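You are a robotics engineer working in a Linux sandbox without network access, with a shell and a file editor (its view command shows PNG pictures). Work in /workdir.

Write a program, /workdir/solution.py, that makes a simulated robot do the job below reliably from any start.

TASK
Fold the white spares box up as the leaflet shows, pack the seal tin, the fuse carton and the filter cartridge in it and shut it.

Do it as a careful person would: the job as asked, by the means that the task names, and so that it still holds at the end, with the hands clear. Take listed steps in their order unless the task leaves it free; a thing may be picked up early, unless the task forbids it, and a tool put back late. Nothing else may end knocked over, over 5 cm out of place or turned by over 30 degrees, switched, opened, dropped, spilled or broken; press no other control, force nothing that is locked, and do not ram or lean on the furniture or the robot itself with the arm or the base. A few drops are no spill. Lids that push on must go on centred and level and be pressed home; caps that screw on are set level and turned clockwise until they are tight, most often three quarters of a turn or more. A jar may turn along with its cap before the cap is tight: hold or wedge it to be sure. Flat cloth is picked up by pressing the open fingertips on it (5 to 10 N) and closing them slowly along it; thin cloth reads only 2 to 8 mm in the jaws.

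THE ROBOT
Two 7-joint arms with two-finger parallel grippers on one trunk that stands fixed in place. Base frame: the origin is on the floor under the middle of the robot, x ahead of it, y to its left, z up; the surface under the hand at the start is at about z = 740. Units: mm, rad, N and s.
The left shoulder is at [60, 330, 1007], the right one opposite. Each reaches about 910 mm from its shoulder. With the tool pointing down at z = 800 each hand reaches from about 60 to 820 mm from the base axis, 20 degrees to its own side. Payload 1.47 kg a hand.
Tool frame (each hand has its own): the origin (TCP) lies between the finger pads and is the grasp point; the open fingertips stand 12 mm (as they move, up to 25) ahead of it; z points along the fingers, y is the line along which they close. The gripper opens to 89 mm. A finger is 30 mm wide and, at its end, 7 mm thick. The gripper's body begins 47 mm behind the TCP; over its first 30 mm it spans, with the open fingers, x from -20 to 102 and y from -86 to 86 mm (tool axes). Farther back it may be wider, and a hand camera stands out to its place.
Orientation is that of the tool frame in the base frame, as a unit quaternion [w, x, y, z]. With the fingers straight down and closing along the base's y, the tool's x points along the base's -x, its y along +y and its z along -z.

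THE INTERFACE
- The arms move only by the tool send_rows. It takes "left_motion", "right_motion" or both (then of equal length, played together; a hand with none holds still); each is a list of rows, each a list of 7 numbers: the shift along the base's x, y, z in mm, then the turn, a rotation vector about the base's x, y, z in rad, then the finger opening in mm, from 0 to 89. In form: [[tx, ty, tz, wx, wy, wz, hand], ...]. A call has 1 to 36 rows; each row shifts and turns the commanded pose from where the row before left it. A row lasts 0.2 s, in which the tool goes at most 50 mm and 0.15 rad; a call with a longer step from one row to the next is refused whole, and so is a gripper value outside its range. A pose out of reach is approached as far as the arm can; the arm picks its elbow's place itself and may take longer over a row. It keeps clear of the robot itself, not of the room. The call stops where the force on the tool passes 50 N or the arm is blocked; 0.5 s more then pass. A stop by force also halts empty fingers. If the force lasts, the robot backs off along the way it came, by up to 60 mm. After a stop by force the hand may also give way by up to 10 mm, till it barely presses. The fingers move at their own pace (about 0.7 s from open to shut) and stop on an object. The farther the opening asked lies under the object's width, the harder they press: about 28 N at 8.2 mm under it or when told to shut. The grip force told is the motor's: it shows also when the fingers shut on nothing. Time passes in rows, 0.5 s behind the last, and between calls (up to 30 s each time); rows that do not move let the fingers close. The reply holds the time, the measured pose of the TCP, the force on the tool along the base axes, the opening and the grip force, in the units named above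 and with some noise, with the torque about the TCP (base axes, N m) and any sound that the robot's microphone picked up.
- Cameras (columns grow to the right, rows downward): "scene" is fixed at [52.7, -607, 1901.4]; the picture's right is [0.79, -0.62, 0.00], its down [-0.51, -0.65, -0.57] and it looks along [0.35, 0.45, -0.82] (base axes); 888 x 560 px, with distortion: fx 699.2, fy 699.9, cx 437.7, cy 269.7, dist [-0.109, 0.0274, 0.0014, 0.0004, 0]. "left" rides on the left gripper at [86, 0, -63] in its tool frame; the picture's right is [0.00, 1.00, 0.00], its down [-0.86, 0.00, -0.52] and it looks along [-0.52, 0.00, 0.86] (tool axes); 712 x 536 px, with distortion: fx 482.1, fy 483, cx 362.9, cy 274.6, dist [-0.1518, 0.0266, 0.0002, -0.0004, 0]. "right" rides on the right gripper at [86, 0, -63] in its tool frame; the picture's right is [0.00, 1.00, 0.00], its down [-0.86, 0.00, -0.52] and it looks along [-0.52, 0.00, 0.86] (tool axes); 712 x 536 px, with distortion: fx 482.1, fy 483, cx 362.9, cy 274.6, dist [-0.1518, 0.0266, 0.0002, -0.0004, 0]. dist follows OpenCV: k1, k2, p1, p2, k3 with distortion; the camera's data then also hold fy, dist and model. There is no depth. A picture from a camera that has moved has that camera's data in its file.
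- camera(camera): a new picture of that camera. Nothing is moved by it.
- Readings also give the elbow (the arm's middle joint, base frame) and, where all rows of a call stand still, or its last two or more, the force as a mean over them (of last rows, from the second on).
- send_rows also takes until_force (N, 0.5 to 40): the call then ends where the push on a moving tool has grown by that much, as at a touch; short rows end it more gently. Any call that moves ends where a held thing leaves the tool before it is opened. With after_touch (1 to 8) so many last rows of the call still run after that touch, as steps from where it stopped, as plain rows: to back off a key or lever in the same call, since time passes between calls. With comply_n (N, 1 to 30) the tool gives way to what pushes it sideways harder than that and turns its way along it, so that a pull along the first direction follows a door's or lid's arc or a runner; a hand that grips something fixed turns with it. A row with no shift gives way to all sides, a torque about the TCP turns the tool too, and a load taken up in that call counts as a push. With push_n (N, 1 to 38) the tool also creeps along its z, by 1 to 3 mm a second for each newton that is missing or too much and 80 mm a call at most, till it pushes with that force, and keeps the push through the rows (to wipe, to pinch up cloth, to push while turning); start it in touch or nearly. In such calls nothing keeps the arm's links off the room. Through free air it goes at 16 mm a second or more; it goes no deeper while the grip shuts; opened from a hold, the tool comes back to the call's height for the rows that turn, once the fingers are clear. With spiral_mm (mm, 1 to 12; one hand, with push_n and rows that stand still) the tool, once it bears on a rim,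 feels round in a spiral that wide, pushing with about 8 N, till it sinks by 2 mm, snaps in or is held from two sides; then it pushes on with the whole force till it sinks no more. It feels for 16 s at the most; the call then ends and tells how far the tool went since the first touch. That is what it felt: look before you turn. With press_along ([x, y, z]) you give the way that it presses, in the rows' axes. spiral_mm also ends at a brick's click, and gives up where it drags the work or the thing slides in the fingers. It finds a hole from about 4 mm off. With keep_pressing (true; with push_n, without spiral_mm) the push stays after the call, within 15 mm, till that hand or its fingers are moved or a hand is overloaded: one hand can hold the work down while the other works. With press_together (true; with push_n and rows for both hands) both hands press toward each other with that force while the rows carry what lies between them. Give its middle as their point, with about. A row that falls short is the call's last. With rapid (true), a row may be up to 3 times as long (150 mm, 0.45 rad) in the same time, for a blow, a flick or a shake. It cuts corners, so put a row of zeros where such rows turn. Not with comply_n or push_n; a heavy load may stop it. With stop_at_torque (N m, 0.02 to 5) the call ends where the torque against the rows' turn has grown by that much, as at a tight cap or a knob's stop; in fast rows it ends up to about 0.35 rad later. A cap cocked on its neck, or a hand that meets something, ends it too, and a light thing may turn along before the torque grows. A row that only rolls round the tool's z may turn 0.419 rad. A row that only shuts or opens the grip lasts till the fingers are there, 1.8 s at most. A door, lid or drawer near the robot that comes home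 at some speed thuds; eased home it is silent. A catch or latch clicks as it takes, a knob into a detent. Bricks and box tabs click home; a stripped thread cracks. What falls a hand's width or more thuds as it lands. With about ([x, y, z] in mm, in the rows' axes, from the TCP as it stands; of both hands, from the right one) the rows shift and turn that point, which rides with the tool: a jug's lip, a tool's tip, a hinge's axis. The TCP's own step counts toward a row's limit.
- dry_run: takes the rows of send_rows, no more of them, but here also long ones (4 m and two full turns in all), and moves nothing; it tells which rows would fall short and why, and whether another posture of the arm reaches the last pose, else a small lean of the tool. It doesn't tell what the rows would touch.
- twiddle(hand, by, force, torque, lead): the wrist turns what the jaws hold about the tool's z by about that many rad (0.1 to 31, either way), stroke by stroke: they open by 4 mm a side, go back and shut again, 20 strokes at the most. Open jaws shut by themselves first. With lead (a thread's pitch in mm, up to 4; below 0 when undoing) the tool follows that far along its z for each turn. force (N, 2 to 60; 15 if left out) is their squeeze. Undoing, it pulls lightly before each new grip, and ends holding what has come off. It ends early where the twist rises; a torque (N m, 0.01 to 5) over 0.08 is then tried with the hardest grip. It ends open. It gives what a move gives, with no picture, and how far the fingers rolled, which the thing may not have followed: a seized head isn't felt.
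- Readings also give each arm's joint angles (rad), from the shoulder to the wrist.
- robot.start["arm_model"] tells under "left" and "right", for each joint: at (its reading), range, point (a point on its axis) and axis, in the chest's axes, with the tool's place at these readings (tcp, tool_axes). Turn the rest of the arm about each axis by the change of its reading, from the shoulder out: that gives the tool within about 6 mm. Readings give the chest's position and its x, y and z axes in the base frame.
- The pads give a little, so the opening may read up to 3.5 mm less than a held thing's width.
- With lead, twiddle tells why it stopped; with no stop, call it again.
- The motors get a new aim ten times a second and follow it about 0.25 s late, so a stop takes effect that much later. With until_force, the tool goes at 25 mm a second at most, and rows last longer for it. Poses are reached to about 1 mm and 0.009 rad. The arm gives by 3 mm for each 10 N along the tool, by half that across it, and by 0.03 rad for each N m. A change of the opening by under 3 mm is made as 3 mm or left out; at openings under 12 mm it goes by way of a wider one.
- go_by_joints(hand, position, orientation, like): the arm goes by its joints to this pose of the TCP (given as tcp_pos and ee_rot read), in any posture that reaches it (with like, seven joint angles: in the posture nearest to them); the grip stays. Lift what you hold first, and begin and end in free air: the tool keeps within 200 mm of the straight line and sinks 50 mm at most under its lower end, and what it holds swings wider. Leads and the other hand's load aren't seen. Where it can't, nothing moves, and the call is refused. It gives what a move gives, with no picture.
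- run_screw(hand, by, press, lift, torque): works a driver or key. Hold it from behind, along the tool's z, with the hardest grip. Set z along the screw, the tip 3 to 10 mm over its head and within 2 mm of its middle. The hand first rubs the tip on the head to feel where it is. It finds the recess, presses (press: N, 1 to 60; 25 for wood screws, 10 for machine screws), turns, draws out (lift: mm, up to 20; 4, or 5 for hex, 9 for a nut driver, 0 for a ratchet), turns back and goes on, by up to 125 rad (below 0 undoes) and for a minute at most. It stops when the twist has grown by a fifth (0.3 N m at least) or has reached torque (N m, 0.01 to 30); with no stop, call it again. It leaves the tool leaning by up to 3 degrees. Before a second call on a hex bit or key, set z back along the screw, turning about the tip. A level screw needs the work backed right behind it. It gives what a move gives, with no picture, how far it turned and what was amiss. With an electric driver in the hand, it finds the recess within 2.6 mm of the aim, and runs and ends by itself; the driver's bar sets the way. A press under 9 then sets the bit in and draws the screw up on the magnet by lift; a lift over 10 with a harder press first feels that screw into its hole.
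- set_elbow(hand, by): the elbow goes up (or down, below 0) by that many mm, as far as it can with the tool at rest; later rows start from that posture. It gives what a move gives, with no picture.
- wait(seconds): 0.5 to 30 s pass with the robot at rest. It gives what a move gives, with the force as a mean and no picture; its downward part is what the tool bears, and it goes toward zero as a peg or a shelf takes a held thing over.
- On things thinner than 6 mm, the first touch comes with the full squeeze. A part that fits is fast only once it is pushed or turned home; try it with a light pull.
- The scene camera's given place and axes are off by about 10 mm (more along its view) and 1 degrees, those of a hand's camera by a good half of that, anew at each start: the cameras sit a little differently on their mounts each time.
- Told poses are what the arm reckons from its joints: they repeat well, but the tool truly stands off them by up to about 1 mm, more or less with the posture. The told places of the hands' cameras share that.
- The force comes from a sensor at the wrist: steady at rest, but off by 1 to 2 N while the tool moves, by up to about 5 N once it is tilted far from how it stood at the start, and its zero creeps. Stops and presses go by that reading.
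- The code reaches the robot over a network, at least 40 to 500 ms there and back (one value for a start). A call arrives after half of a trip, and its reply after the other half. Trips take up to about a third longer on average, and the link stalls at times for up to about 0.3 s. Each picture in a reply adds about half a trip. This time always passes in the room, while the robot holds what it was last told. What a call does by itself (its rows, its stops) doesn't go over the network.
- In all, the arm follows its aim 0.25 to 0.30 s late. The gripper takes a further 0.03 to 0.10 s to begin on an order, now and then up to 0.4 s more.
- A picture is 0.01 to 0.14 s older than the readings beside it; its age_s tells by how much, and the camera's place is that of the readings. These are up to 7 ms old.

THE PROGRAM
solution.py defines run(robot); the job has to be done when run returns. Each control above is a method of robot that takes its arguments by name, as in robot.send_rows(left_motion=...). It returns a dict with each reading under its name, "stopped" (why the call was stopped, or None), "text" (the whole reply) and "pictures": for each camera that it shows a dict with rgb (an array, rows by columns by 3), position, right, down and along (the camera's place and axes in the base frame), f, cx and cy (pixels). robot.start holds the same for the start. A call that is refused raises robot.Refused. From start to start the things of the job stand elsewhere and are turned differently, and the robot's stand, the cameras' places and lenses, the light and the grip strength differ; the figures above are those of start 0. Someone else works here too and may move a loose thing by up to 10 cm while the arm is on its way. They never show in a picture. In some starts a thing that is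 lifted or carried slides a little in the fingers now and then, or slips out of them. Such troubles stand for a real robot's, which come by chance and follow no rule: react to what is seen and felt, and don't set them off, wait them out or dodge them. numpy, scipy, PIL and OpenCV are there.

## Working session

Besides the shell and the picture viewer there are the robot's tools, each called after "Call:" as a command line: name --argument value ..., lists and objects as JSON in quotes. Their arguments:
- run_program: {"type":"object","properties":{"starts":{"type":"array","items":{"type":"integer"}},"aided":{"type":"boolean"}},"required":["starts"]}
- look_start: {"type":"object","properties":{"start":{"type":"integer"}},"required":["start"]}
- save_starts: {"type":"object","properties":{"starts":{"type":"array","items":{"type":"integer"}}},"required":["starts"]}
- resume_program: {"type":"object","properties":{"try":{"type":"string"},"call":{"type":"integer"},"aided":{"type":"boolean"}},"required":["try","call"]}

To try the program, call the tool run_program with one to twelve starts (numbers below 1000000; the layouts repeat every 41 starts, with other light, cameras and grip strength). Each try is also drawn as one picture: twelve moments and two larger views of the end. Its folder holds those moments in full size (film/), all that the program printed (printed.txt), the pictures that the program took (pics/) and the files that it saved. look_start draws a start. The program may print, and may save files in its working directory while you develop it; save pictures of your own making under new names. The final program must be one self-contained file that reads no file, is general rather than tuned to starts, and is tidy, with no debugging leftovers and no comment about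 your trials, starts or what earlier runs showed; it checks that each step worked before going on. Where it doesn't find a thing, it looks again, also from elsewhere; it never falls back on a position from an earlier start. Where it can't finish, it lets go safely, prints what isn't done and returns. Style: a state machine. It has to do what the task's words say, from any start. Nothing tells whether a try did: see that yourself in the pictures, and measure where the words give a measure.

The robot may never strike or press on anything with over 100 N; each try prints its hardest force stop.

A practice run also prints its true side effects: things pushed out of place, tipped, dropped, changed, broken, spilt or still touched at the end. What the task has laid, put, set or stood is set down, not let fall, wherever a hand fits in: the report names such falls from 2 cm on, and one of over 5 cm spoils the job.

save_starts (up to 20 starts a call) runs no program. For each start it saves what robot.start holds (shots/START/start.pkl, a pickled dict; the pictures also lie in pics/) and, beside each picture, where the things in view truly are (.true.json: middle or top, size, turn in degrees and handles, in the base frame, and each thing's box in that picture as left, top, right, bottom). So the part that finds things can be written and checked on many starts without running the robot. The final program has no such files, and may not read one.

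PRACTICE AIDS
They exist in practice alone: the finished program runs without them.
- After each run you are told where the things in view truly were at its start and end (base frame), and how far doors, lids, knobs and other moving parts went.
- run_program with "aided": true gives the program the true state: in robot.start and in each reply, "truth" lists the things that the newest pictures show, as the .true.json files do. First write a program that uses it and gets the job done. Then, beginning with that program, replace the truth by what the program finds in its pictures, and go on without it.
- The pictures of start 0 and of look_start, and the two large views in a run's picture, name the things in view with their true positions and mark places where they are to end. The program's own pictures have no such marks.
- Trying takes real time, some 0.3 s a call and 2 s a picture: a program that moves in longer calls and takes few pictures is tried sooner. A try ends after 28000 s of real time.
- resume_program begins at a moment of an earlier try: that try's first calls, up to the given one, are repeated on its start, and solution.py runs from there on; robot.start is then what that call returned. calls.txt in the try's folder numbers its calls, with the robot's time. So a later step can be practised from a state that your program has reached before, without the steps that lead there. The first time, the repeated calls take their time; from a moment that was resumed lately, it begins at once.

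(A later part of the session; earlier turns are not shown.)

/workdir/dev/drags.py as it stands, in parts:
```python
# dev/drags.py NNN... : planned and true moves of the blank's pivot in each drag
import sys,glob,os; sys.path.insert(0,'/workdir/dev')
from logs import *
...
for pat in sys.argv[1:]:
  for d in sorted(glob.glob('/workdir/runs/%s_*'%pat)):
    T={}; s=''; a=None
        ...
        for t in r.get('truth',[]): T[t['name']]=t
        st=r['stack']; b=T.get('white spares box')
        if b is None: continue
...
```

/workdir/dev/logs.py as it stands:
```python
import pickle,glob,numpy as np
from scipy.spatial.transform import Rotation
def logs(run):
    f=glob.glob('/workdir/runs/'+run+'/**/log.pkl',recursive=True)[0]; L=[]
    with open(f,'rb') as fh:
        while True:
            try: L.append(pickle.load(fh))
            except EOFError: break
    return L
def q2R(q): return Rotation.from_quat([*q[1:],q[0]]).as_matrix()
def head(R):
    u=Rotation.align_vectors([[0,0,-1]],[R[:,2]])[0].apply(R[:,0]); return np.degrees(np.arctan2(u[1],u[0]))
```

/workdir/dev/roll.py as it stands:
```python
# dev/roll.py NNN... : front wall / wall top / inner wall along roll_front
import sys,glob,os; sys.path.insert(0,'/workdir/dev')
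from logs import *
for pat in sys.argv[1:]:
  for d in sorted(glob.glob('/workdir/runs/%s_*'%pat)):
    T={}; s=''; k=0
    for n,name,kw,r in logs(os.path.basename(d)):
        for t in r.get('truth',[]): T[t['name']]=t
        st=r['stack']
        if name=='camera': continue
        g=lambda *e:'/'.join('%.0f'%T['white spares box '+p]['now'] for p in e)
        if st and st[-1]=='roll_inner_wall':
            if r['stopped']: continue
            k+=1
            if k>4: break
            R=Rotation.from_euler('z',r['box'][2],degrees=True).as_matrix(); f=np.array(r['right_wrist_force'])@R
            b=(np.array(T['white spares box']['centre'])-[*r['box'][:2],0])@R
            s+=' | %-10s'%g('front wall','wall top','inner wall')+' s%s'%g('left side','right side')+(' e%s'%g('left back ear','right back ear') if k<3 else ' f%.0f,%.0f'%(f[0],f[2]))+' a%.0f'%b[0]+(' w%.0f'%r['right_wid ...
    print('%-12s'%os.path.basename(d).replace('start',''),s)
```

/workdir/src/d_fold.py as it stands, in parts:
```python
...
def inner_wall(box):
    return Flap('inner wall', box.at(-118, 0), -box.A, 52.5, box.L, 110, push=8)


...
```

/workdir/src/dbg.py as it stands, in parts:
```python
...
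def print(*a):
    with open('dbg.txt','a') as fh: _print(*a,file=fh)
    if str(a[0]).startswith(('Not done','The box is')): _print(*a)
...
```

```bash
cd /workdir; cat dev/sum.sh; dev/sum.sh 101 | cut -c1-260; python dev/roll.py 101
```

```text
#!/bin/bash
# dev/sum.sh RUNNUMBER [maxlines]
for d in /workdir/runs/$1_*; do echo "== $(basename $d)"; grep -v '^plan' $d/dbg.txt | cut -c1-${3:-170} | head -${2:-40}; done
== 101_start339
survey #15 t36 err 0,1,-0.2 @446,20,5
drag #29 t62  @486,36,2
inspect_tray #34 t68 err 0,0,-0.5 
drag #47 t91  @493,39,1
inspect_tray #52 t96 err -1,0,-0.2 
raise_sides #85 t166  LBE=-9 LFE=-9 LS=78 RBE=-8 RFE=-8 RS=77 @494,39,1
inspect_tray #92 t176 err 0,1,-0.2 
fold_ears #124 t251  LBE=85 LFE=82 RBE=85 RFE=82 RS=78 @495,39,1
inspect_tray #131 t261 err 0,1,-0.1 @494,39,1
raise_front #156 t314  FW=40 IW=31 LS=77 RBE=84 RS=76 WT=11 @498,38,1
inspect_tray #162 t322 err 0,1,-0.4 @495,39,1
   heard #182 click, click ['press_tabs', 'shift']
roll_front #184 t372  FW=90 IW=97 LFE=90 LS=89 RFE=90 RS=89 WT=82 @493,38,0
inspect_tray #189 t383 err 0,-0,-0.5 
pack #201 t408  
pack #214 t432  
pack #226 t456  
pack #226 t456  
turn_tray #233 t474  IW=98 WT=81 @501,-60,90
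inspect_lid #238 t480 err -0,2,-0.3 
crease #275 t565  IW=99 LLW=99 LF=49 RLW=99 WT=80 @503,-60,90
inspect_lid #282 t575 err -1,2,-0.2 
raise_lid #292 t600  BW=19 LLW=97 LF=48 RBE=85 RS=90 @503,-60,89
inspect_lid #297 t607 err -2,2,0.4 
close_lid #306 t635  BW=90 LBE=90 LFE=91 lid=55 RBE=90 @503,-59,90
tuck_lid #319 t661  BW=88 LFE=90 lid=92 LF=87 RBE=89 @503,-60,89
inspect_shut #326 t672 err -1,1,-0.1 
The box is folded, packed and shut.
== 101_start702
survey #13 t29 err 1,0,0.5 @455,99,-8
drag #25 t50  @490,99,-1
inspect_tray #30 t56 err 1,1,0.2 
raise_sides #61 t118  LBE=-9 LFE=-9 LS=77 RBE=-10 RFE=-10 RS=77 @492,100,-1
inspect_tray #68 t127 err 1,1,0.3 @491,100,-1
fold_ears #102 t202  LBE=85 LFE=81 LS=78 RBE=83 RFE=81 RS=78 @492,100,-1
inspect_tray #109 t213 err 2,1,0.4 @491,100,-1
raise_front #131 t257  FW=41 IW=29 LS=76 RS=76 WT=19 @493,100,-1
inspect_tray #137 t266 err 2,0,0.6 @491,100,-1
   heard #157 click, click ['press_tabs', 'shift']
roll_front #159 t313  FW=89 IW=90 LFE=90 LS=89 RFE=90 RS=89 WT=89 @492,99,0
inspect_tray #164 t323 err 3,1,0.0 
pack #177 t348  
pack #190 t369  
pack #202 t391  
pack #202 t391  
turn_tray #209 t408  IW=92 WT=87 @464,-9,90
inspect_lid #214 t413 err 2,3,0.1 
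crease #254 t496  LLW=102 LF=49 RLW=100 @466,-8,90
inspect_lid #261 t508 err 2,3,0.5 @466,-9,90
raise_lid #271 t530  BW=18 LLW=98 RS=90 @467,-10,90
inspect_lid #276 t537 err 2,3,0.7 
close_lid #285 t563  BW=90 FW=90 LBE=90 lid=55 LF=48 RBE=90 RS=89 @468,-9,90
tuck_lid #299 t587  BW=88 FW=89 LBE=89 lid=92 LF=87 RBE=89 RLW=99 @467,-8,90
inspect_shut #306 t596 err 1,1,0.6 
The box is folded, packed and shut.
== 101_start820
survey #13 t31 err 1,-0,0.1 @449,150,6
raise_sides #47 t99  LBE=-11 LFE=-11 LS=78 RBE=-8 RFE=-8 RS=77 @450,151,6
inspect_tray #54 t110 err 1,0,0.4 @451,151,6
fold_ears #86 t183  LBE=84 LFE=81 LS=79 RBE=84 RFE=82 RS=78 @451,150,6
inspect_tray #93 t195 err 1,-1,0.4 @451,151,6
raise_front #116 t243  FW=42 IW=30 LS=77 RS=76 WT=11 @452,151,6
inspect_tray #122 t252 err 2,0,0.3 FW=41 @450,151,6
   heard #142 click, click ['press_tabs', 'shift']
roll_front #144 t303  FW=89 IW=91 LFE=90 LS=89 RFE=90 RS=89 WT=88 @453,150,6
inspect_tray #149 t313 err 2,1,0.2 
pack #163 t337  
pack #176 t359  
pack #188 t385  
pack #188 t385  
turn_tray #196 t405  IW=93 WT=86 @467,21,90
inspect_lid #201 t411 err 1,1,0.1 
crease #243 t498  LLW=99 LF=52 RLW=99 @469,23,90
inspect_lid #250 t511 err 2,1,0.5 
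raise_lid #260 t535  BW=18 LLW=98 RS=90 @470,22,90
inspect_lid #265 t542 err 1,1,0.7 
close_lid #274 t570  BW=90 FW=90 IW=94 LBE=90 lid=55 LF=51 RBE=90 WT=85 @471,23,90
tuck_lid #287 t595  BW=88 lid=92 LF=87 RBE=89 RLW=98 WT=86 @471,22,91
inspect_shut #294 t605 err 2,1,-0.0 
The box is folded, packed and shut.
== 101_start821
survey #13 t30 err -1,-2,0.0 @456,159,-14
   STOP #24 stopped in row 24 (left hand): the force on the tool passed its limit at 50 N (the reading ['drag', 'slide']
drag #24 t52  @463,139,-4
Trouble in drag: the arm was stopped stopped in row 24 (left hand): the force on the tool passed its limit at 50 N (the readings are from after the stop); the commanded p
inspect_tray #36 t71 err 1,-0,-0.0 
drag #49 t94  @490,124,-1
inspect_tray #54 t100 err 1,-0,-0.3 
raise_sides #87 t166  LBE=-10 LFE=-10 LS=78 RBE=-9 RFE=-9 RS=77 @492,124,-1
inspect_tray #94 t175 err 1,-0,-0.1 @492,123,-1
fold_ears #127 t249  LBE=84 LFE=80 RBE=84 RFE=80 RS=78 @493,123,-1
inspect_tray #134 t261 err 0,0,-0.0 @492,123,-1
raise_front #158 t308  FW=40 IW=31 LS=76 RS=75 WT=10 @494,123,-1
inspect_tray #164 t316 err 0,-1,-0.2 @492,124,-1
   heard #186 click, click ['press_tabs', 'shift']
roll_front #188 t368  FW=89 IW=90 LBE=82 LFE=90 LS=89 RBE=81 RFE=90 RS=89 WT=89 @490,123,-1
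inspect_tray #193 t378 err 2,-0,0.2 
pack #198 t388  
Trouble in pack: the seal tin is not between the fingers
inspect_tray #208 t402 err 2,-0,0.2 
pack #221 t426  
pack #234 t455  @491,123,-1
pack #246 t476  
pack #246 t476  
turn_tray #254 t497  IW=92 WT=87 @464,22,90
inspect_lid #259 t502 err -0,1,-0.2 
crease #301 t590  LLW=102 LF=52 RLW=99 @466,23,90
inspect_lid #308 t602 err 0,1,0.1 @465,22,90
raise_lid #318 t625  BW=19 LBE=84 LLW=97 RBE=84 RS=90
inspect_lid #323 t632 err -1,1,0.2 
close_lid #332 t659  BW=90 FW=90 IW=93 LBE=90 lid=56 LF=51 RBE=90 WT=86 @466,22,90
tuck_lid #346 t684  BW=88 LBE=89 lid=92 LF=87 RBE=89 RLW=98 @465,22,90
inspect_shut #353 t693 err 1,1,0.2 
The box is folded, packed and shut.
== 101_start822
survey #13 t28 err -1,-1,0.3 @550,147,-9
drag #26 t56  RFE=1 @475,151,-3
inspect_tray #31 t61 err 0,-0,-0.2 
drag #43 t80  @451,158,-2
inspect_tray #48 t86 err 1,0,-0.1 
raise_sides #80 t147  LBE=-10 LFE=-10 LS=77 RBE=-9 RFE=-9 RS=76 @452,159,-2
inspect_tray #87 t157 err 1,-0,0.0 
fold_ears #119 t227  LBE=87 LFE=80 LS=78 RBE=85 RFE=81 RS=77 @453,160,-2
inspect_tray #126 t238 err 1,-0,-0.1 
raise_front #150 t285  FW=42 IW=10 LS=75 RS=76 WT=34 @454,160,-2
inspect_tray #156 t294 err 2,-0,-0.2 FW=41 @452,160,-2
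   heard #174 click, click ['press_tabs', 'press']
roll_front #178 t339  FW=90 IW=86 LFE=90 LS=90 RFE=90 RS=90 WT=93 @451,157,-2
inspect_tray #183 t349 err 1,0,0.2 
pack #189 t358  
Trouble in pack: the seal tin is not between the fingers
inspect_tray #199 t372 err 1,1,0.2 
pack #212 t394  
pack #225 t416  
pack #237 t439  
pack #237 t439  
turn_tray #245 t459  FW=89 IW=87 WT=92 @467,22,90
inspect_lid #250 t464 err 1,-0,-0.1 
crease #291 t550  LBE=86 LLW=101 LF=52 RLW=98 @469,22,90
inspect_lid #298 t561 err 0,-1,0.1 
raise_lid #308 t584  BW=19 FW=90 IW=88 LBE=87 LLW=97 RS=91 @470,21,90
inspect_lid #313 t591 err -0,-0,0.6 
close_lid #322 t616  BW=90 LBE=90 lid=56 RBE=90 RS=90 WT=91 @471,22,90
tuck_lid #336 t641  BW=88 FW=89 LBE=89 lid=93 LF=87 @470,19,91
inspect_shut #343 t650 err 0,-0,-0.3 LS=89
The box is folded, packed and shut.
== 101_start823
survey #13 t28 err -3,0,0.1 @635,233,-157
make_room #23 t50  
inspect_tray #28 t55 err -2,1,0.0 
make_room #38 t74  
inspect_tray #43 t79 err -2,1,0.0 
drag #56 t102  @526,222,-113
inspect_tray #61 t108 err -2,0,0.6 
drag #75 t132  @489,181,-72
inspect_tray #80 t139 err -2,0,0.7 
drag #93 t161  @460,150,-20
inspect_tray #98 t168 err -1,1,-0.1 
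drag #111 t188  RFE=1 @502,122,-5
inspect_tray #116 t194 err -0,1,0.1 
drag #129 t219  @505,122,-2
inspect_tray #134 t224 err -0,1,0.7 
raise_sides #165 t282  LBE=-8 LFE=-8 LS=76 RBE=-8 RFE=-8 RS=76 @506,123,-1
inspect_tray #172 t292 err -0,1,0.1 @506,122,-1
fold_ears #204 t358  LBE=84 LFE=80 LS=77 RBE=83 RFE=80 RS=77
inspect_tray #211 t369 err -1,1,0.1 
raise_front #235 t414  FW=40 IW=12 LS=75 RS=75 WT=33 @508,122,-1
inspect_tray #241 t422 err -1,1,-0.1 FW=39 @506,123,-1
   heard #259 click, click ['press_tabs', 'press']
roll_front #263 t464  FW=89 IW=90 LFE=90 LS=89 RFE=90 RS=89 WT=90 @501,122,0
inspect_tray #268 t472 err 1,2,0.0 
pack #281 t493  
pack #294 t514  @502,123,0
pack #306 t534  
pack #306 t534  
turn_tray #313 t550  IW=91 WT=88 @503,21,90
inspect_lid #318 t555 err 0,2,0.2 
crease #355 t630  LLW=97 LF=48 RLW=99 @506,21,90
inspect_lid #362 t639 err 1,2,0.5 @505,21,90
raise_lid #372 t660  BW=19 LLW=98 RS=90 @506,22,90
inspect_lid #377 t667 err -1,1,0.5 
close_lid #386 t692  BW=90 FW=90 LBE=90 LLW=97 lid=55 RBE=90 RS=89 @507,22,90
tuck_lid #399 t713  BW=88 FW=89 LBE=89 lid=92 LF=87 RBE=89 RLW=98 @506,21,90
inspect_shut #406 t722 err -2,2,0.8 
The box is folded, packed and shut.
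== 101_start824
survey #13 t32 err -1,-0,0.0 @507,108,-18
drag #27 t59  @501,112,-5
inspect_tray #32 t66 err -0,-0,0.2 
drag #45 t89  @496,110,-2
inspect_tray #50 t95 err 0,-0,0.5 
raise_sides #83 t166  LBE=-10 LFE=-10 LS=79 RBE=-9 RFE=-9 RS=77 @498,112,-2
inspect_tray #90 t177 err -0,-0,0.6 @497,111,-2
fold_ears #123 t257  LBE=85 LFE=81 RBE=87 RFE=82 RS=78 @497,110,-2
inspect_tray #130 t268 err 0,-0,0.6 
raise_front #155 t321  FW=40 IW=9 LFE=82 LS=77 RS=76 WT=36 @500,109,-2
inspect_tray #161 t330 err 1,-0,0.4 FW=39 LFE=81 @497,110,-2
   heard #179 click, click ['press_tabs', 'press']
roll_front #183 t381  FW=90 IW=86 LFE=90 LS=90 RFE=90 RS=90 WT=94 @496,111,-1
inspect_tray #188 t391 err 1,-1,0.2 
pack #202 t420  
pack #215 t445  
pack #227 t469  
pack #227 t469  
turn_tray #235 t492  IW=87 WT=92 @463,-9,90
inspect_lid #240 t497 err -0,1,0.1 
crease #281 t590  LLW=101 LF=52 RLW=100 @465,-8,90
inspect_lid #288 t604 err 0,1,0.5 @464,-9,90
raise_lid #298 t630  BW=18 LLW=97 @465,-9,90
inspect_lid #303 t638 err -1,1,0.5 
close_lid #312 t666  BW=90 IW=88 LBE=90 lid=55 RBE=90 @466,-8,90
tuck_lid #326 t694  BW=88 FW=89 LBE=89 lid=93 LF=87 RLW=99 @465,-11,90
inspect_shut #333 t704 err 1,1,0.4 
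The box is folded, packed and shut.
== 101_start826
survey #13 t30 err -1,-1,0.4 @564,133,-15
   STOP #25 stopped in row 32 (left hand): the force on the tool passed its limit at 50 N (the reading ['drag', 'slide']
drag #25 t54  @501,116,-4
Trouble in drag: the arm was stopped stopped in row 32 (left hand): the force on the tool passed its limit at 50 N (the readings are from after the stop); the commanded p
inspect_tray #37 t71 err 2,-1,-0.0 
Trouble in inspect_tray: the box is not where it was left
inspect_tray #47 t85 err 1,-1,-0.0 
raise_sides #80 t148  LBE=-10 LFE=-10 LS=77 RBE=-8 RFE=-8 RS=76 @504,118,-4
inspect_tray #87 t157 err 1,-1,0.3 @503,117,-4
fold_ears #120 t232  LBE=87 LFE=80 LS=78 RBE=87 RFE=81 @504,116,-4
inspect_tray #127 t244 err 1,-1,0.4 @503,117,-4
raise_front #151 t292  FW=40 IW=8 LBE=86 LS=76 RS=75 WT=36 @505,116,-4
inspect_tray #157 t300 err 2,-1,0.1 FW=39 @503,117,-4
   heard #173 click, click ['press_tabs', 'shift']
roll_front #175 t338  FW=89 IW=89 LBE=87 LFE=90 LS=91 RFE=90 RS=91 WT=90 @504,115,-4
inspect_tray #180 t348 err 2,-0,0.6 
pack #193 t370  
pack #207 t396  
pack #219 t417  
pack #219 t417  
turn_tray #227 t437  IW=91 LBE=86 WT=88 @464,-8,90
inspect_lid #232 t442 err -0,1,-0.4 
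crease #271 t524  LLW=101 LF=51 RLW=98 RS=90 @465,-7,90
inspect_lid #278 t535 err -0,1,-0.2 @466,-8,90
raise_lid #288 t558  BW=18 LBE=87 LLW=97
inspect_lid #293 t565 err -0,0,0.0 
close_lid #302 t592  BW=90 FW=90 LBE=90 lid=56 RBE=90 @467,-7,90
tuck_lid #315 t616  BW=88 FW=89 LS=90 lid=92 LF=87 @467,-9,90
inspect_shut #322 t625 err 0,-1,0.0 
The box is folded, packed and shut.
== 101_start827
survey #13 t28 err 1,-0,0.1 @473,129,7
drag #26 t51  @493,139,2
inspect_tray #31 t56 err 1,0,0.3 
drag #45 t77  @493,140,1
inspect_tray #50 t82 err 1,-0,-0.1 
make_room #56 t91  
Trouble in make_room: the fuse carton is not between the fingers
inspect_tray #66 t105 err 1,-0,-0.1 
raise_sides #97 t164  LBE=-9 LFE=-9 LS=77 RBE=-9 RFE=-9 RS=76 @495,141,1
inspect_tray #104 t174 err 0,-0,0.2 @494,140,1
fold_ears #137 t242  LBE=83 LFE=80 LS=78 RBE=85 RFE=80 RS=77 @494,139,1
inspect_tray #144 t253 err 1,-0,0.2 @494,140,1
raise_front #167 t296  FW=40 IW=25 LS=75 RS=75 WT=15 @496,139,1
inspect_tray #173 t304 err 1,0,0.2 FW=39 @494,140,1
   heard #193 click, click ['press_tabs', 'shift']
roll_front #195 t349  FW=90 IW=95 LFE=90 LS=89 RFE=90 RS=89 WT=84 @491,140,2
inspect_tray #200 t358 err 2,1,-0.3 
pack #213 t379  
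pack #225 t400  
pack #239 t420  
pack #239 t420  
turn_tray #246 t437  IW=97 WT=82 @465,20,89
inspect_lid #251 t442 err 0,2,0.5 
crease #292 t522  LLW=101 LF=50 RLW=98 @466,21,89
inspect_lid #299 t533 err 1,2,0.8 @466,20,89
raise_lid #309 t555  BW=18 LLW=98 RS=90 @467,20,90
inspect_lid #314 t562 err -0,1,-0.0 
close_lid #323 t587  BW=90 LBE=90 lid=55 LF=49 RBE=90
tuck_lid #336 t610  BW=88 lid=92 LF=86 WT=83 @468,20,90
inspect_shut #343 t618 err -1,-0,0.2 
The box is folded, packed and shut.
== 101_start828
survey #13 t32 err -0,-1,0.4 @552,152,-16
make_room #23 t57  
inspect_tray #28 t62 err 1,-1,0.5 
drag #41 t92  @472,173,-5
inspect_tray #46 t98 err 1,-1,0.1 
drag #60 t126  @452,174,-1
inspect_tray #65 t133 err 1,-1,-0.2 
raise_sides #98 t206  LBE=-11 LFE=-11 LS=79 RBE=-8 RFE=-8 RS=77 @453,175,-1
inspect_tray #105 t218 err 1,-1,0.1 @451,174,-1
fold_ears #138 t299  LBE=84 LFE=84 LS=80 RBE=86 RFE=82 RS=78
inspect_tray #145 t310 err 0,-2,0.1 @451,175,-1
raise_front #170 t364  FW=40 IW=9 LS=79 RS=76 WT=37 @452,175,-1
inspect_tray #176 t373 err 1,-1,-0.0 @450,175,-1
   heard #193 click, click ['press_tabs', 'press']
roll_front #197 t424  FW=90 IW=86 LFE=90 LS=90 RFE=90 RS=91 WT=94 @448,175,0
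inspect_tray #202 t434 err 1,-1,0.1 
pack #216 t459  
pack #229 t486  
pack #241 t509  
pack #241 t509  
turn_tray #249 t532  IW=87 WT=92 @455,13,90
inspect_lid #254 t538 err 2,0,0.3 
crease #294 t630  LLW=102 LF=53 RLW=100 RS=90 @458,14,90
inspect_lid #301 t644 err 2,1,-0.0 @457,14,91
raise_lid #311 t670  BW=18 LLW=97 @458,14,91
inspect_lid #316 t677 err 1,0,0.3 
close_lid #325 t706  BW=90 LBE=90 lid=56 RBE=90 RLW=99 @459,15,91
tuck_lid #338 t732  BW=88 FW=89 IW=88 LBE=89 lid=93 LF=87 @459,13,91
inspect_shut #345 t742 err 2,-1,0.3 
The box is folded, packed and shut.
== 101_start830
survey #13 t28 err 0,-1,0.3 @529,168,-16
drag #27 t52  @504,126,-4
inspect_tray #32 t57 err 1,-1,0.4 
raise_sides #67 t120  LBE=-10 LFE=-10 LS=77 RBE=-8 RFE=-8 RS=76 @506,128,-3
inspect_tray #74 t131 err 1,-1,0.7 @505,127,-4
fold_ears #107 t200  LBE=83 LFE=80 LS=78 RBE=84 RFE=80 RS=77 @505,126,-3
inspect_tray #114 t217 err 1,-1,-0.2 @504,127,-3
raise_front #139 t263  FW=39 IW=12 LS=75 RS=75 WT=32 @507,126,-4
inspect_tray #145 t272 err 1,-2,0.7 @505,127,-4
   heard #159 click, click ['press_tabs', 'press']
roll_front #163 t310  FW=89 IW=91 LFE=90 LS=91 RFE=90 RS=91 WT=88 @503,127,-3
inspect_tray #168 t320 err 2,-1,0.1 
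pack #182 t342  
pack #195 t362  @504,127,-3
pack #207 t385  
pack #207 t385  
turn_tray #214 t402  IW=92 WT=87 @463,22,90
inspect_lid #219 t407 err 2,1,0.0 
crease #258 t489  LLW=102 LF=51 RLW=98 @465,23,90
inspect_lid #265 t500 err 1,1,0.4 FW=90 @465,22,90
raise_lid #275 t522  BW=19 FW=89 LLW=98 RS=90 @466,22,90
inspect_lid #280 t529 err 1,1,0.6 LS=89
close_lid #289 t556  BW=90 FW=90 LBE=90 lid=56 RBE=90 @467,23,90
tuck_lid #302 t579  BW=88 FW=89 lid=92 LF=87 RBE=89 RLW=97 @466,22,90
inspect_shut #309 t588 err 1,-1,0.2 
The box is folded, packed and shut.
== 101_start832
survey #15 t35 err 0,-0,-0.5 @483,100,-17
make_room #25 t55  
inspect_tray #30 t62 err 0,-0,-0.5 
drag #45 t89  @464,123,-5
inspect_tray #50 t96 err 1,0,-0.4 
drag #64 t121  LBE=1 @453,123,-2
inspect_tray #69 t127 err 1,0,0.3 
raise_sides #102 t195  LBE=-13 LFE=-13 LS=78 RBE=-9 RFE=-9 RS=77 @456,126,-2
inspect_tray #109 t206 err 1,0,0.4 @457,126,-2
fold_ears #142 t280  LBE=84 LFE=81 LS=79 RBE=85 RFE=81 RS=78 @457,126,-1
inspect_tray #149 t295 err 2,-1,-0.5 @457,127,-1
raise_front #173 t345  FW=42 IW=18 LS=77 RS=76 WT=28 @459,126,-2
inspect_tray #179 t355 err 2,0,0.2 FW=41 @457,127,-2
   heard #200 click, click ['press_tabs', 'shift']
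roll_front #202 t405  FW=90 IW=96 LFE=90 LS=89 RFE=90 RS=89 WT=83 @456,126,-1
inspect_tray #207 t415 err 2,-1,-0.5 
pack #220 t439  
pack #234 t462  
pack #246 t483  
pack #246 t483  
turn_tray #254 t504  IW=98 WT=81 @447,-20,90
inspect_lid #259 t510 err 1,1,-0.1 
crease #298 t595  LLW=101 LF=50 RLW=99 @448,-19,90
inspect_lid #305 t609 err 1,1,0.5 
raise_lid #315 t632  BW=18 LLW=97 RS=90 @450,-20,90
inspect_lid #320 t639 err -1,2,0.6 
close_lid #330 t668  BW=90 LBE=90 LFE=91 lid=55 RBE=90 @451,-19,90
tuck_lid #343 t693  BW=88 LFE=90 lid=92 LF=87 RLW=98 WT=82 @450,-21,90
inspect_shut #350 t702 err 0,-0,0.2 
The box is folded, packed and shut.
101_339       | 38/11/31   s92/92 e84/83 a-0 | 90/22/54   s92/92 e84/83 a-0 | 88/22/123  s92/92 f0,2 a1 | 91/54/124  s92/92 f-2,-0 a-1 w10
101_702       | 38/19/29   s92/91 e83/81 a-2 | 90/33/45   s92/92 e83/82 a-2 | 87/52/97   s91/91 f-2,1 a1 | 91/58/122  s91/91 f0,0 a0 w9
101_820       | 39/11/30   s92/92 e83/82 a-2 | 90/23/55   s92/92 e83/83 a-2 | 88/23/123  s92/92 f0,3 a1 | 91/53/125  s92/92 f-2,0 a-2 w11
101_821       | 37/10/31   s92/92 e82/82 a-0 | 90/21/56   s92/92 e83/82 a-0 | 89/18/128  s92/92 f1,2 a-0 | 91/46/128  s92/92 f-1,-0 a-3 w14
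101_822       | 39/34/10   s92/92 e85/83 a-2 | 90/59/15   s92/92 e85/84 a-2 | 88/98/45   s92/92 f0,4 a-2 | 90/70/110  s92/92 f-1,3 a-1 w9
101_823       | 36/33/12   s92/92 e82/82 a1 | 90/57/18   s92/92 e83/82 a1 | 90/98/46   s92/92 f0,6 a1 | 90/70/110  s92/92 f-2,3 a2 w9
101_824       | 37/36/9    s92/92 e82/84 a-1 | 90/58/14   s92/92 e82/85 a-1 | 90/98/45   s92/92 f-1,6 a-1 | 90/70/110  s92/92 f-0,1 a0 w10
101_826       | 36/36/8    s92/92 e84/84 a-2 | 90/61/13   s92/92 e85/85 a-2 | 89/98/46   s92/92 f-1,3 a-1 | 90/70/110  s92/92 f0,3 a1 w9
101_827       | 37/15/25   s92/92 e80/82 a-1 | 90/30/46   s92/92 e80/82 a-1 | 90/45/102  s92/92 f1,2 a-0 | 91/56/123  s92/92 f-2,0 a-0 w9
101_828       | 38/37/9    s92/92 e81/83 a-1 | 90/62/13   s92/92 e82/84 a-1 | 88/98/48   s92/92 f-1,6 a-0 | 90/70/110  s92/92 f-3,2 a-0 w9
101_830       | 36/32/12   s92/92 e82/82 a-1 | 90/54/19   s92/92 e82/82 a-1 | 88/97/49   s92/92 f-0,4 a-1 | 90/70/110  s92/92 f0,3 a-1 w9
101_832       | 39/28/18   s92/92 e83/84 a-2 | 90/49/27   s92/92 e83/84 a-2 | 90/70/78   s92/92 f-2,6 a-1 | 90/68/112  s92/92 f2,-1 a2 w9
```

```bash
cd /workdir && python dev/log.py 101_start339 174 186 | cut -c1-150; python dev/log.py 101_start832 192 202 | cut -c1-150; python dev/log.py 101_start821 194 199 | cut -c1-150;python dev/log.py 101_start822 184 190 | cut -c1-150; python dev/log.py 101_start827 51 57 | cut -c1-150
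```

```text
174 t356 roll_front.press_tabs |l -62,53,69 f=0,-1,-1 w0.0   | FW=90 IW=121 WT=59 @497,36,0
175 t358 press_tabs.press |l -62,52,65 f=-10,2,28 w0.0   | IW=120 WT=60 @497,35,0 TILT1
176 t359 press_tabs.press |l -62,52,65 f=1,-2,23 w0.0   | IW=119
177 t361 press_tabs.shift |r -63,-25,10 f=1,-2,-0 w9.5   | WT=61
178 t362 press_tabs.shift |r -62,-24,11 f=1,-0,0 w16.3   | FW=89 IW=103 LS=88 RS=88 WT=71 @497,35,-1
179 t364 press_tabs.press |l -61,52,64 f=-3,-1,36 w0.0   | FW=90 IW=105 LFE=91 RFE=91 WT=70
180 t366 press_tabs.press |l -62,52,64 f=-1,-4,35 w0.0   | FW=89 IW=103 LFE=90 RFE=90 WT=71
181 t367 press_tabs.shift |r -63,-24,11 f=2,0,-0 w9.1   | FW=90 IW=109 RBE=84 @497,36,0
182 t369 press_tabs.shift |r -63,-24,11 f=0,-0,-0 w17.1  click, click | IW=97 LS=89 RS=89 WT=82 TILT1
183 t371 roll_front.press_tabs |r -64,-25,76 f=0,-1,-0 w31.9   | 
184 t372 press_tabs.release |l -69,54,75 f=0,-1,-1 w0.0   | @493,38,0
185 t377 look.travel |l -79,95,341 f=-1,-1,-0 w88.9 |r -81,-94,341 f=-0,-1,0 w88.9   | 
186 t379 look.settle |l -80,95,341 f=-1,-1,-0 w88.9   | 
192 t389 press_tabs.press |l -62,52,64 f=-8,0,28 w0.0   | @461,126,-2
193 t390 press_tabs.press |l -63,52,64 f=3,-1,22 w0.0   | @460,126,-2
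194 t391 press_tabs.press |l -63,52,64 f=-0,1,26 w0.0   | 
195 t393 press_tabs.shift |r -62,-25,10 f=0,-0,-1 w9.2   | 
196 t395 press_tabs.shift |r -62,-25,12 f=1,1,-1 w17.6   | IW=105 WT=70
197 t396 press_tabs.press |l -63,52,64 f=-4,1,36 w0.0   | IW=104 WT=71
198 t398 press_tabs.press |l -63,52,64 f=-0,-1,36 w0.0   | 
199 t399 press_tabs.shift |r -62,-25,11 f=1,0,1 w9.2   | IW=108 LS=88 RS=88 WT=72 TILT1
200 t401 press_tabs.shift |r -63,-25,11 f=-1,-1,-1 w17.1  click, click | IW=97 LS=89 RS=89 WT=82
201 t404 roll_front.press_tabs |r -63,-25,74 f=-0,-1,-1 w31.9   | IW=96 WT=83
202 t405 press_tabs.release |l -68,51,80 f=1,0,-0 w0.0   | @456,126,-1
194 t382 take.travel |l -3,222,358 f=-1,1,1 w88.7 |r -131,-232,80 f=-0,-0,0 w73.1   | 
196 t384 pack.take |r -133,-236,29 f=-0,-0,0 w61.9   | tin@362,-61,10
197 t386 take.lower |r -133,-235,10 f=0,0,-0 w61.9   | tin@367,-23,10
198 t388 take.shift |r -133,-236,6 f=0,0,-0 w41.1   | 
199 t389 let_go.shift |l -3,222,358 f=-0,0,1 w88.7   | 
184 t353 take.travel |l -7,222,358 f=-0,0,0 w88.7 |r 30,-284,79 f=0,-0,-1 w72.8   | 
187 t355 pack.take |r 30,-285,29 f=0,-0,-1 w61.6   | tin@408,-142,10
188 t357 take.lower |r 29,-286,10 f=0,-0,-0 w61.6   | 
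189 t358 take.shift |r 29,-286,7 f=0,-0,-0 w40.9   | 
190 t359 let_go.shift |l -7,222,358 f=-0,0,-0 w88.7   | 
51 t85 take.travel |l 3,224,358 f=-0,-0,-0 w88.8 |r -6,-201,81 f=-0,-0,-0 w78.8   | 
54 t87 make_room.take |r -7,-203,29 f=-0,-0,0 w67.7   | cart@520,-136,10
55 t89 take.lower |r -7,-203,9 f=-0,-0,-0 w67.7   | 
56 t91 take.shift |r -7,-203,6 f=-0,-0,-0 w46.8   | 
57 t91 let_go.shift |l 3,224,358 f=-0,-0,-0 w88.8   | 
```

```bash
cd /workdir && cat > dev/tabs.py <<'EOF'
# dev/tabs.py NNN... : wall top / inner wall along press_tabs
import sys,glob,os; sys.path.insert(0,'/workdir/dev')
from logs import *
for pat in sys.argv[1:]:
  for d in sorted(glob.glob('/workdir/runs/%s_*'%pat)):
    T={}; s=''
    for n,name,kw,r in logs(os.path.basename(d)):
        for t in r.get('truth',[]): T[t['name']]=t
        st=r['stack']
        if 'press_tabs' in st and st[-1] in('press','shift','wait'):
            s+=' %s%s'%('p%d:'%kw['push_n'] if st[-1]=='press' else 'w%.0f:'%r['right_width'],'/'.join('%.0f'%T['white spares box '+p]['now'] for p in('wall top','inner wall')))+'*'*str(r.get('heard','')).count('click')
    if s: print('%-8s'%os.path.basename(d).replace('start',''),s,'end %.0f'%T['white spares box wall top']['now'])
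EOF
python dev/tabs.py 101 094 | cut -c1-230
```

```text
101_339   p27:60/120 p27:60/119 w10:61/119 w16:71/103 p36:70/105 p36:71/103 w9:71/109 w17:82/97** end 80
101_702   p27:60/120 p27:60/119 w9:60/119 w17:70/107 p36:70/108 w10:71/109 w17:89/91** end 87
101_820   p27:59/120 p27:60/119 w10:60/119 w17:70/106 p36:70/106 p36:71/105 w9:72/108 w17:88/93** end 86
101_821   p27:60/120 p27:61/119 p27:61/118 w10:62/117 w16:70/107 p36:70/107 p36:70/107 w9:76/105 w17:90/91** end 86
101_822   p27:70/110 p27:71/110 p27:71/110 w9:71/109 w17:73/106 p36:93/87** w10:94/86 w17:94/86 end 91
101_823   p27:70/110 p27:70/110 p27:70/110 w9:70/110 w17:72/107 p36:87/92** w10:90/91 w17:90/90 end 88
101_824   p27:70/110 p27:70/110 p27:70/110 w9:71/110 w17:73/106 p36:94/87** w10:94/86 w17:94/86 end 92
101_826   p27:74/106 p27:76/104 w9:78/103 w17:89/90** end 88
101_827   p27:60/120 p27:60/119 w10:61/118 w16:71/105 p36:69/106 p36:71/105 w9:74/106 w17:84/95** end 83
101_828   p27:70/110 p27:70/110 w9:70/110 w17:72/106 p36:94/87** w9:94/86 w17:94/86 end 92
101_830   p27:71/109 p27:80/100** w9:80/100 w17:88/92 end 87
101_832   p27:68/112 p27:68/112 p27:68/112 w9:68/112 w18:70/105 p36:71/104 p36:71/104 w9:72/108 w17:82/97** end 82
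094_208   p27:60/119 p27:61/118 p27:62/118 w9:63/117 w16:70/106 p36:70/107 p36:70/107 w9:73/107 w17:86/94** end 86
094_505   p27:60/120 p27:60/119 w10:61/118 w18:70/107 p36:70/107 p36:70/107 w9:74/106 w17:89/91** end 86
094_543   p27:80/101** p27:80/100 p27:80/100 w10:80/100 w16:85/94 end 87
094_602   p27:61/119 p27:61/119 w9:61/118 w17:70/106 p36:70/107 p36:71/106 w9:71/109 w17:84/96** end 83
094_617   p27:71/109 p27:73/108 w9:74/107 w17:85/94** end 86
094_673   p27:78/103 p27:79/101 p27:80/101** w9:80/100 w17:90/90 end 89
094_745   p27:72/108 p27:73/107 p27:74/106 w9:75/105 w16:84/95** end 84
094_788   p27:60/119 p27:62/118 w10:62/117 w16:70/108 p36:69/109 w9:74/106 w17:87/93** end 86
```

Call:
run_program --starts '[829,834,835,836,837,838,839,840,841,842,843,844]' --aided true

```text
start 829: the program ran to its end; ended at 783 s after 422 calls; force stops 1, the hardest at 50 N; side effects: none; picture: runs/102_start829/film.png
truly, at the start (base frame, mm): white spares box middle [577.0, -41.0, 741.0], turned -44.0 degrees; seal tin middle [455.0, -256.0, 750.0], turned -28.0 degrees; white spares box inside top [578.0, -40.0, 743.0], turned -44.0 degrees; fuse carton middle [724.0, -211.0, 750.0], turned -118.0 degrees; filter cartridge middle [690.0, -294.0, 750.0], turned 34.0 degrees; white spares box right front ear middle [589.0, -182.0, 741.0], turned to -0.0 degrees (shut 90.0, open 0.0); white spares box inner wall middle [472.0, -148.0, 741.0], turned to -0.0 degrees (shut 90.0, open 0.0); white spares box wall top middle [492.0, -128.0, 741.0], turned to -0.0 degrees (shut 90.0, open 0.0); white spares box front wall middle [512.0, -107.0, 741.0], turned to -0.0 degrees (shut 90.0, open 0.0); white spares box left side middle [500.0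, 34.0, 741.0], turned to -0.0 degrees (shut 90.0, open 0.0); white spares box left front ear middle [436.0, -32.0, 741.0], turned to -0.0 degrees (shut 90.0, open 0.0); white spares box right side middle [653.0, -116.0, 741.0], turned to -0.0 degrees (shut 90.0, open 0.0); white spares box left back ear middle [565.0, 99.0, 741.0], turned to 0.0 degrees (shut 90.0, open 0.0); worn seal middle [522.0, 288.0, 745.0], turned 90.0 degrees; box leaflet middle [880.0, -343.0, 873.0], turned -90.0 degrees; white spares box left lid wing middle [636.0, 156.0, 741.0], turned to 0.0 degrees (shut 90.0, open 0.0)
truly, at the end (base frame, mm): white spares box middle [517.0, -92.0, 741.0], turned -2.0 degrees; knurled piston nut middle [592.0, 413.0, 872.0], turned -90.0 degrees; follower plate middle [592.0, 413.0, 858.0], turned 90.0 degrees; new seal middle [592.0, 413.0, 847.0], turned 90.0 degrees; grease tub middle [332.0, -620.0, 764.0], turned -90.0 degrees; worn seal middle [522.0, 288.0, 745.0], turned 90.0 degrees; white spares box wall top middle [515.0, -156.0, 793.0], turned to 87.9 degrees (shut 90.0, open 0.0); scrap tray middle [592.0, 553.0, 754.0], turned -90.0 degrees; white spares box lid flap middle [515.0, -147.0, 785.0], turned to 91.4 degrees (shut 90.0, open 0.0)
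truly, parts that move: white spares box right front ear turns from 90 (shut) to 0 (open) degrees: -0 at the start, -23.2 to 153.3 on the way, 89.6 at the end; white spares box inner wall turns from 90 (shut) to 0 (open) degrees: -0 at the start, -0.1 to 110.3 on the way, 91.4 at the end; white spares box wall top turns from 90 (shut) to 0 (open) degrees: -0 at the start, -0 to 97.7 on the way, 87.9 at the end; white spares box front wall turns from 90 (shut) to 0 (open) degrees: -0 at the start, -0.1 to 90.5 on the way, 89.4 at the end; white spares box left side turns from 90 (shut) to 0 (open) degrees: -0 at the start, -0.1 to 145.2 on the way, 89.1 at the end; white spares box left front ear turns from 90 (shut) to 0 (open) degrees: -0 at the start, -22.5 to 155.1 on the way, 89.6 at the end; white spares box right side turns from 90 (shut) to 0 (open) degrees: -0 at the start, -0 to 145.5 on the way, 89.1 at the end; white spares box left back ear turns from 90 (shut) to 0 (open) degrees: 0 at the start, -22.5 to 164.3 on the way, 89.4 at the end
Not done: shutting the lid.

start 834: the program ran to its end; ended at 585 s after 315 calls; force stops 0; side effects: none; picture: runs/102_start834/film.png
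truly, at the start (base frame, mm): white spares box middle [530.0, 95.0, 741.0], turned -65.0 degrees; seal tin middle [486.0, -126.0, 750.0], turned 81.0 degrees; white spares box inside top [532.0, 95.0, 743.0], turned -65.0 degrees; fuse carton middle [680.0, -90.0, 750.0], turned -43.0 degrees; filter cartridge middle [630.0, -275.0, 750.0], turned 164.0 degrees; white spares box left front ear middle [401.0, 152.0, 741.0], turned to -0.0 degrees (shut 90.0, open 0.0); white spares box left side middle [485.0, 192.0, 741.0], turned to -0.0 degrees (shut 90.0, open 0.0); white spares box front wall middle [447.0, 55.0, 741.0], turned to -0.0 degrees (shut 90.0, open 0.0); white spares box wall top middle [421.0, 43.0, 741.0], turned to -0.0 degrees (shut 90.0, open 0.0); white spares box inner wall middle [395.0, 31.0, 741.0], turned to -0.0 degrees (shut 90.0, open 0.0); white spares box left back ear middle [568.0, 230.0, 741.0], turned to 0.0 degrees (shut 90.0, open 0.0); white spares box back wall middle [614.0, 134.0, 741.0], turned to -0.0 degrees (shut 90.0, open 0.0); worn seal middle [572.0, 338.0, 745.0], turned 90.0 degrees; white spares box right front ear middle [492.0, -42.0, 741.0], turned to -0.0 degrees (shut 90.0, open 0.0); white spares box right side middle [576.0, -2.0, 741.0], turned to -0.0 degrees (shut 90.0, open 0.0); white spares box left lid wing middle [654.0, 259.0, 741.0], turned to 0.0 degrees (shut 90.0, open 0.0)
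truly, at the end (base frame, mm): white spares box middle [554.0, -9.0, 741.0], turned 0.0 degrees; knurled piston nut middle [642.0, 463.0, 872.0], turned -90.0 degrees; follower plate middle [642.0, 463.0, 858.0], turned 90.0 degrees; grease tub middle [382.0, -570.0, 764.0], turned -90.0 degrees; new seal middle [642.0, 463.0, 847.0], turned 90.0 degrees; guide ring middle [642.0, 463.0, 834.0], turned 90.0 degrees; new seal middle [642.0, 463.0, 820.0], turned 90.0 degrees; worn seal middle [572.0, 338.0, 745.0], turned 90.0 degrees
truly, parts that move: white spares box left front ear turns from 90 (shut) to 0 (open) degrees: -0 at the start, -23.6 to 153.9 on the way, 89.6 at the end; white spares box left side turns from 90 (shut) to 0 (open) degrees: -0 at the start, -0 to 145.7 on the way, 89.2 at the end; white spares box front wall turns from 90 (shut) to 0 (open) degrees: -0 at the start, -0 to 90.7 on the way, 89.5 at the end; white spares box wall top turns from 90 (shut) to 0 (open) degrees: -0 at the start, -0.1 to 84.8 on the way, 81 at the end; white spares box inner wall turns from 90 (shut) to 0 (open) degrees: -0 at the start, -0 to 129.8 on the way, 98.2 at the end; white spares box left back ear turns from 90 (shut) to 0 (open) degrees: 0 at the start, -23.6 to 162.7 on the way, 89.5 at the end; white spares box back wall turns from 90 (shut) to 0 (open) degrees: -0 at the start, -0.6 to 90.5 on the way, 87.5 at the end; white spares box right front ear turns from 90 (shut) to 0 (open) degrees: -0 at the start, -19.7 to 153.2 on the way, 89.6 at the end
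The box is folded, packed and shut.

start 835: the program ran to its end; ended at 638 s after 318 calls; force stops 0; side effects: none; picture: runs/102_start835/film.png
truly, at the start (base frame, mm): white spares box middle [441.0, 52.0, 741.0], turned -100.0 degrees; seal tin middle [482.0, -196.0, 750.0], turned 169.0 degrees; white spares box inside top [443.0, 51.0, 743.0], turned -100.0 degrees; fuse carton middle [320.0, -130.0, 750.0], turned 36.0 degrees; filter cartridge middle [574.0, -186.0, 750.0], turned 169.0 degrees; white spares box left side middle [461.0, 157.0, 741.0], turned to -0.0 degrees (shut 90.0, open 0.0); white spares box back wall middle [532.0, 35.0, 741.0], turned to -0.0 degrees (shut 90.0, open 0.0); white spares box front wall middle [350.0, 68.0, 741.0], turned to -0.0 degrees (shut 90.0, open 0.0); white spares box left back ear middle [551.0, 140.0, 741.0], turned to 0.0 degrees (shut 90.0, open 0.0); white spares box left front ear middle [370.0, 174.0, 741.0], turned to -0.0 degrees (shut 90.0, open 0.0); white spares box wall top middle [322.0, 74.0, 741.0], turned to -0.0 degrees (shut 90.0, open 0.0); white spares box right side middle [422.0, -54.0, 741.0], turned to -0.0 degrees (shut 90.0, open 0.0); white spares box inner wall middle [294.0, 79.0, 741.0], turned to -0.0 degrees (shut 90.0, open 0.0); white spares box right back ear middle [512.0, -70.0, 741.0], turned to 0.0 degrees (shut 90.0, open 0.0); white spares box right front ear middle [331.0, -37.0, 741.0], turned to -0.0 degrees (shut 90.0, open 0.0); white spares box lid middle [618.0, 19.0, 741.0], turned to -0.0 degrees (shut 90.0, open 0.0)
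truly, at the end (base frame, mm): white spares box middle [462.0, -58.0, 741.0], turned -1.0 degrees; white spares box inside top [462.0, -56.0, 743.0], turned -1.0 degrees; new seal middle [492.0, 413.0, 847.0], turned 90.0 degrees; guide ring middle [492.0, 413.0, 834.0], turned 90.0 degrees; new seal middle [492.0, 413.0, 820.0], turned 90.0 degrees; worn seal middle [422.0, 288.0, 745.0], turned 90.0 degrees; scrap tray middle [492.0, 553.0, 754.0], turned -90.0 degrees; worn seal middle [512.0, 288.0, 745.0], turned 90.0 degrees; grease tub middle [232.0, -620.0, 764.0], turned -90.0 degrees; white spares box wall top middle [462.0, -122.0, 793.0], turned to 89.3 degrees (shut 90.0, open 0.0)
truly, parts that move: white spares box left side turns from 90 (shut) to 0 (open) degrees: -0 at the start, -0 to 146.6 on the way, 89.3 at the end; white spares box back wall turns from 90 (shut) to 0 (open) degrees: -0 at the start, -0.7 to 90.5 on the way, 87.5 at the end; white spares box front wall turns from 90 (shut) to 0 (open) degrees: -0 at the start, -0.1 to 90.5 on the way, 89.4 at the end; white spares box left back ear turns from 90 (shut) to 0 (open) degrees: 0 at the start, -26.2 to 163.4 on the way, 89.4 at the end; white spares box left front ear turns from 90 (shut) to 0 (open) degrees: -0 at the start, -26.2 to 155 on the way, 89.6 at the end; white spares box wall top turns from 90 (shut) to 0 (open) degrees: -0 at the start, -0 to 96.5 on the way, 89.3 at the end; white spares box right side turns from 90 (shut) to 0 (open) degrees: -0 at the start, -0 to 145.9 on the way, 89.6 at the end; white spares box inner wall turns from 90 (shut) to 0 (open) degrees: -0 at the start, -0 to 110.2 on the way, 90 at the end
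The box is folded, packed and shut.

start 836: the program ran to its end; ended at 659 s after 319 calls; force stops 0; side effects: none; picture: runs/102_start836/film.png
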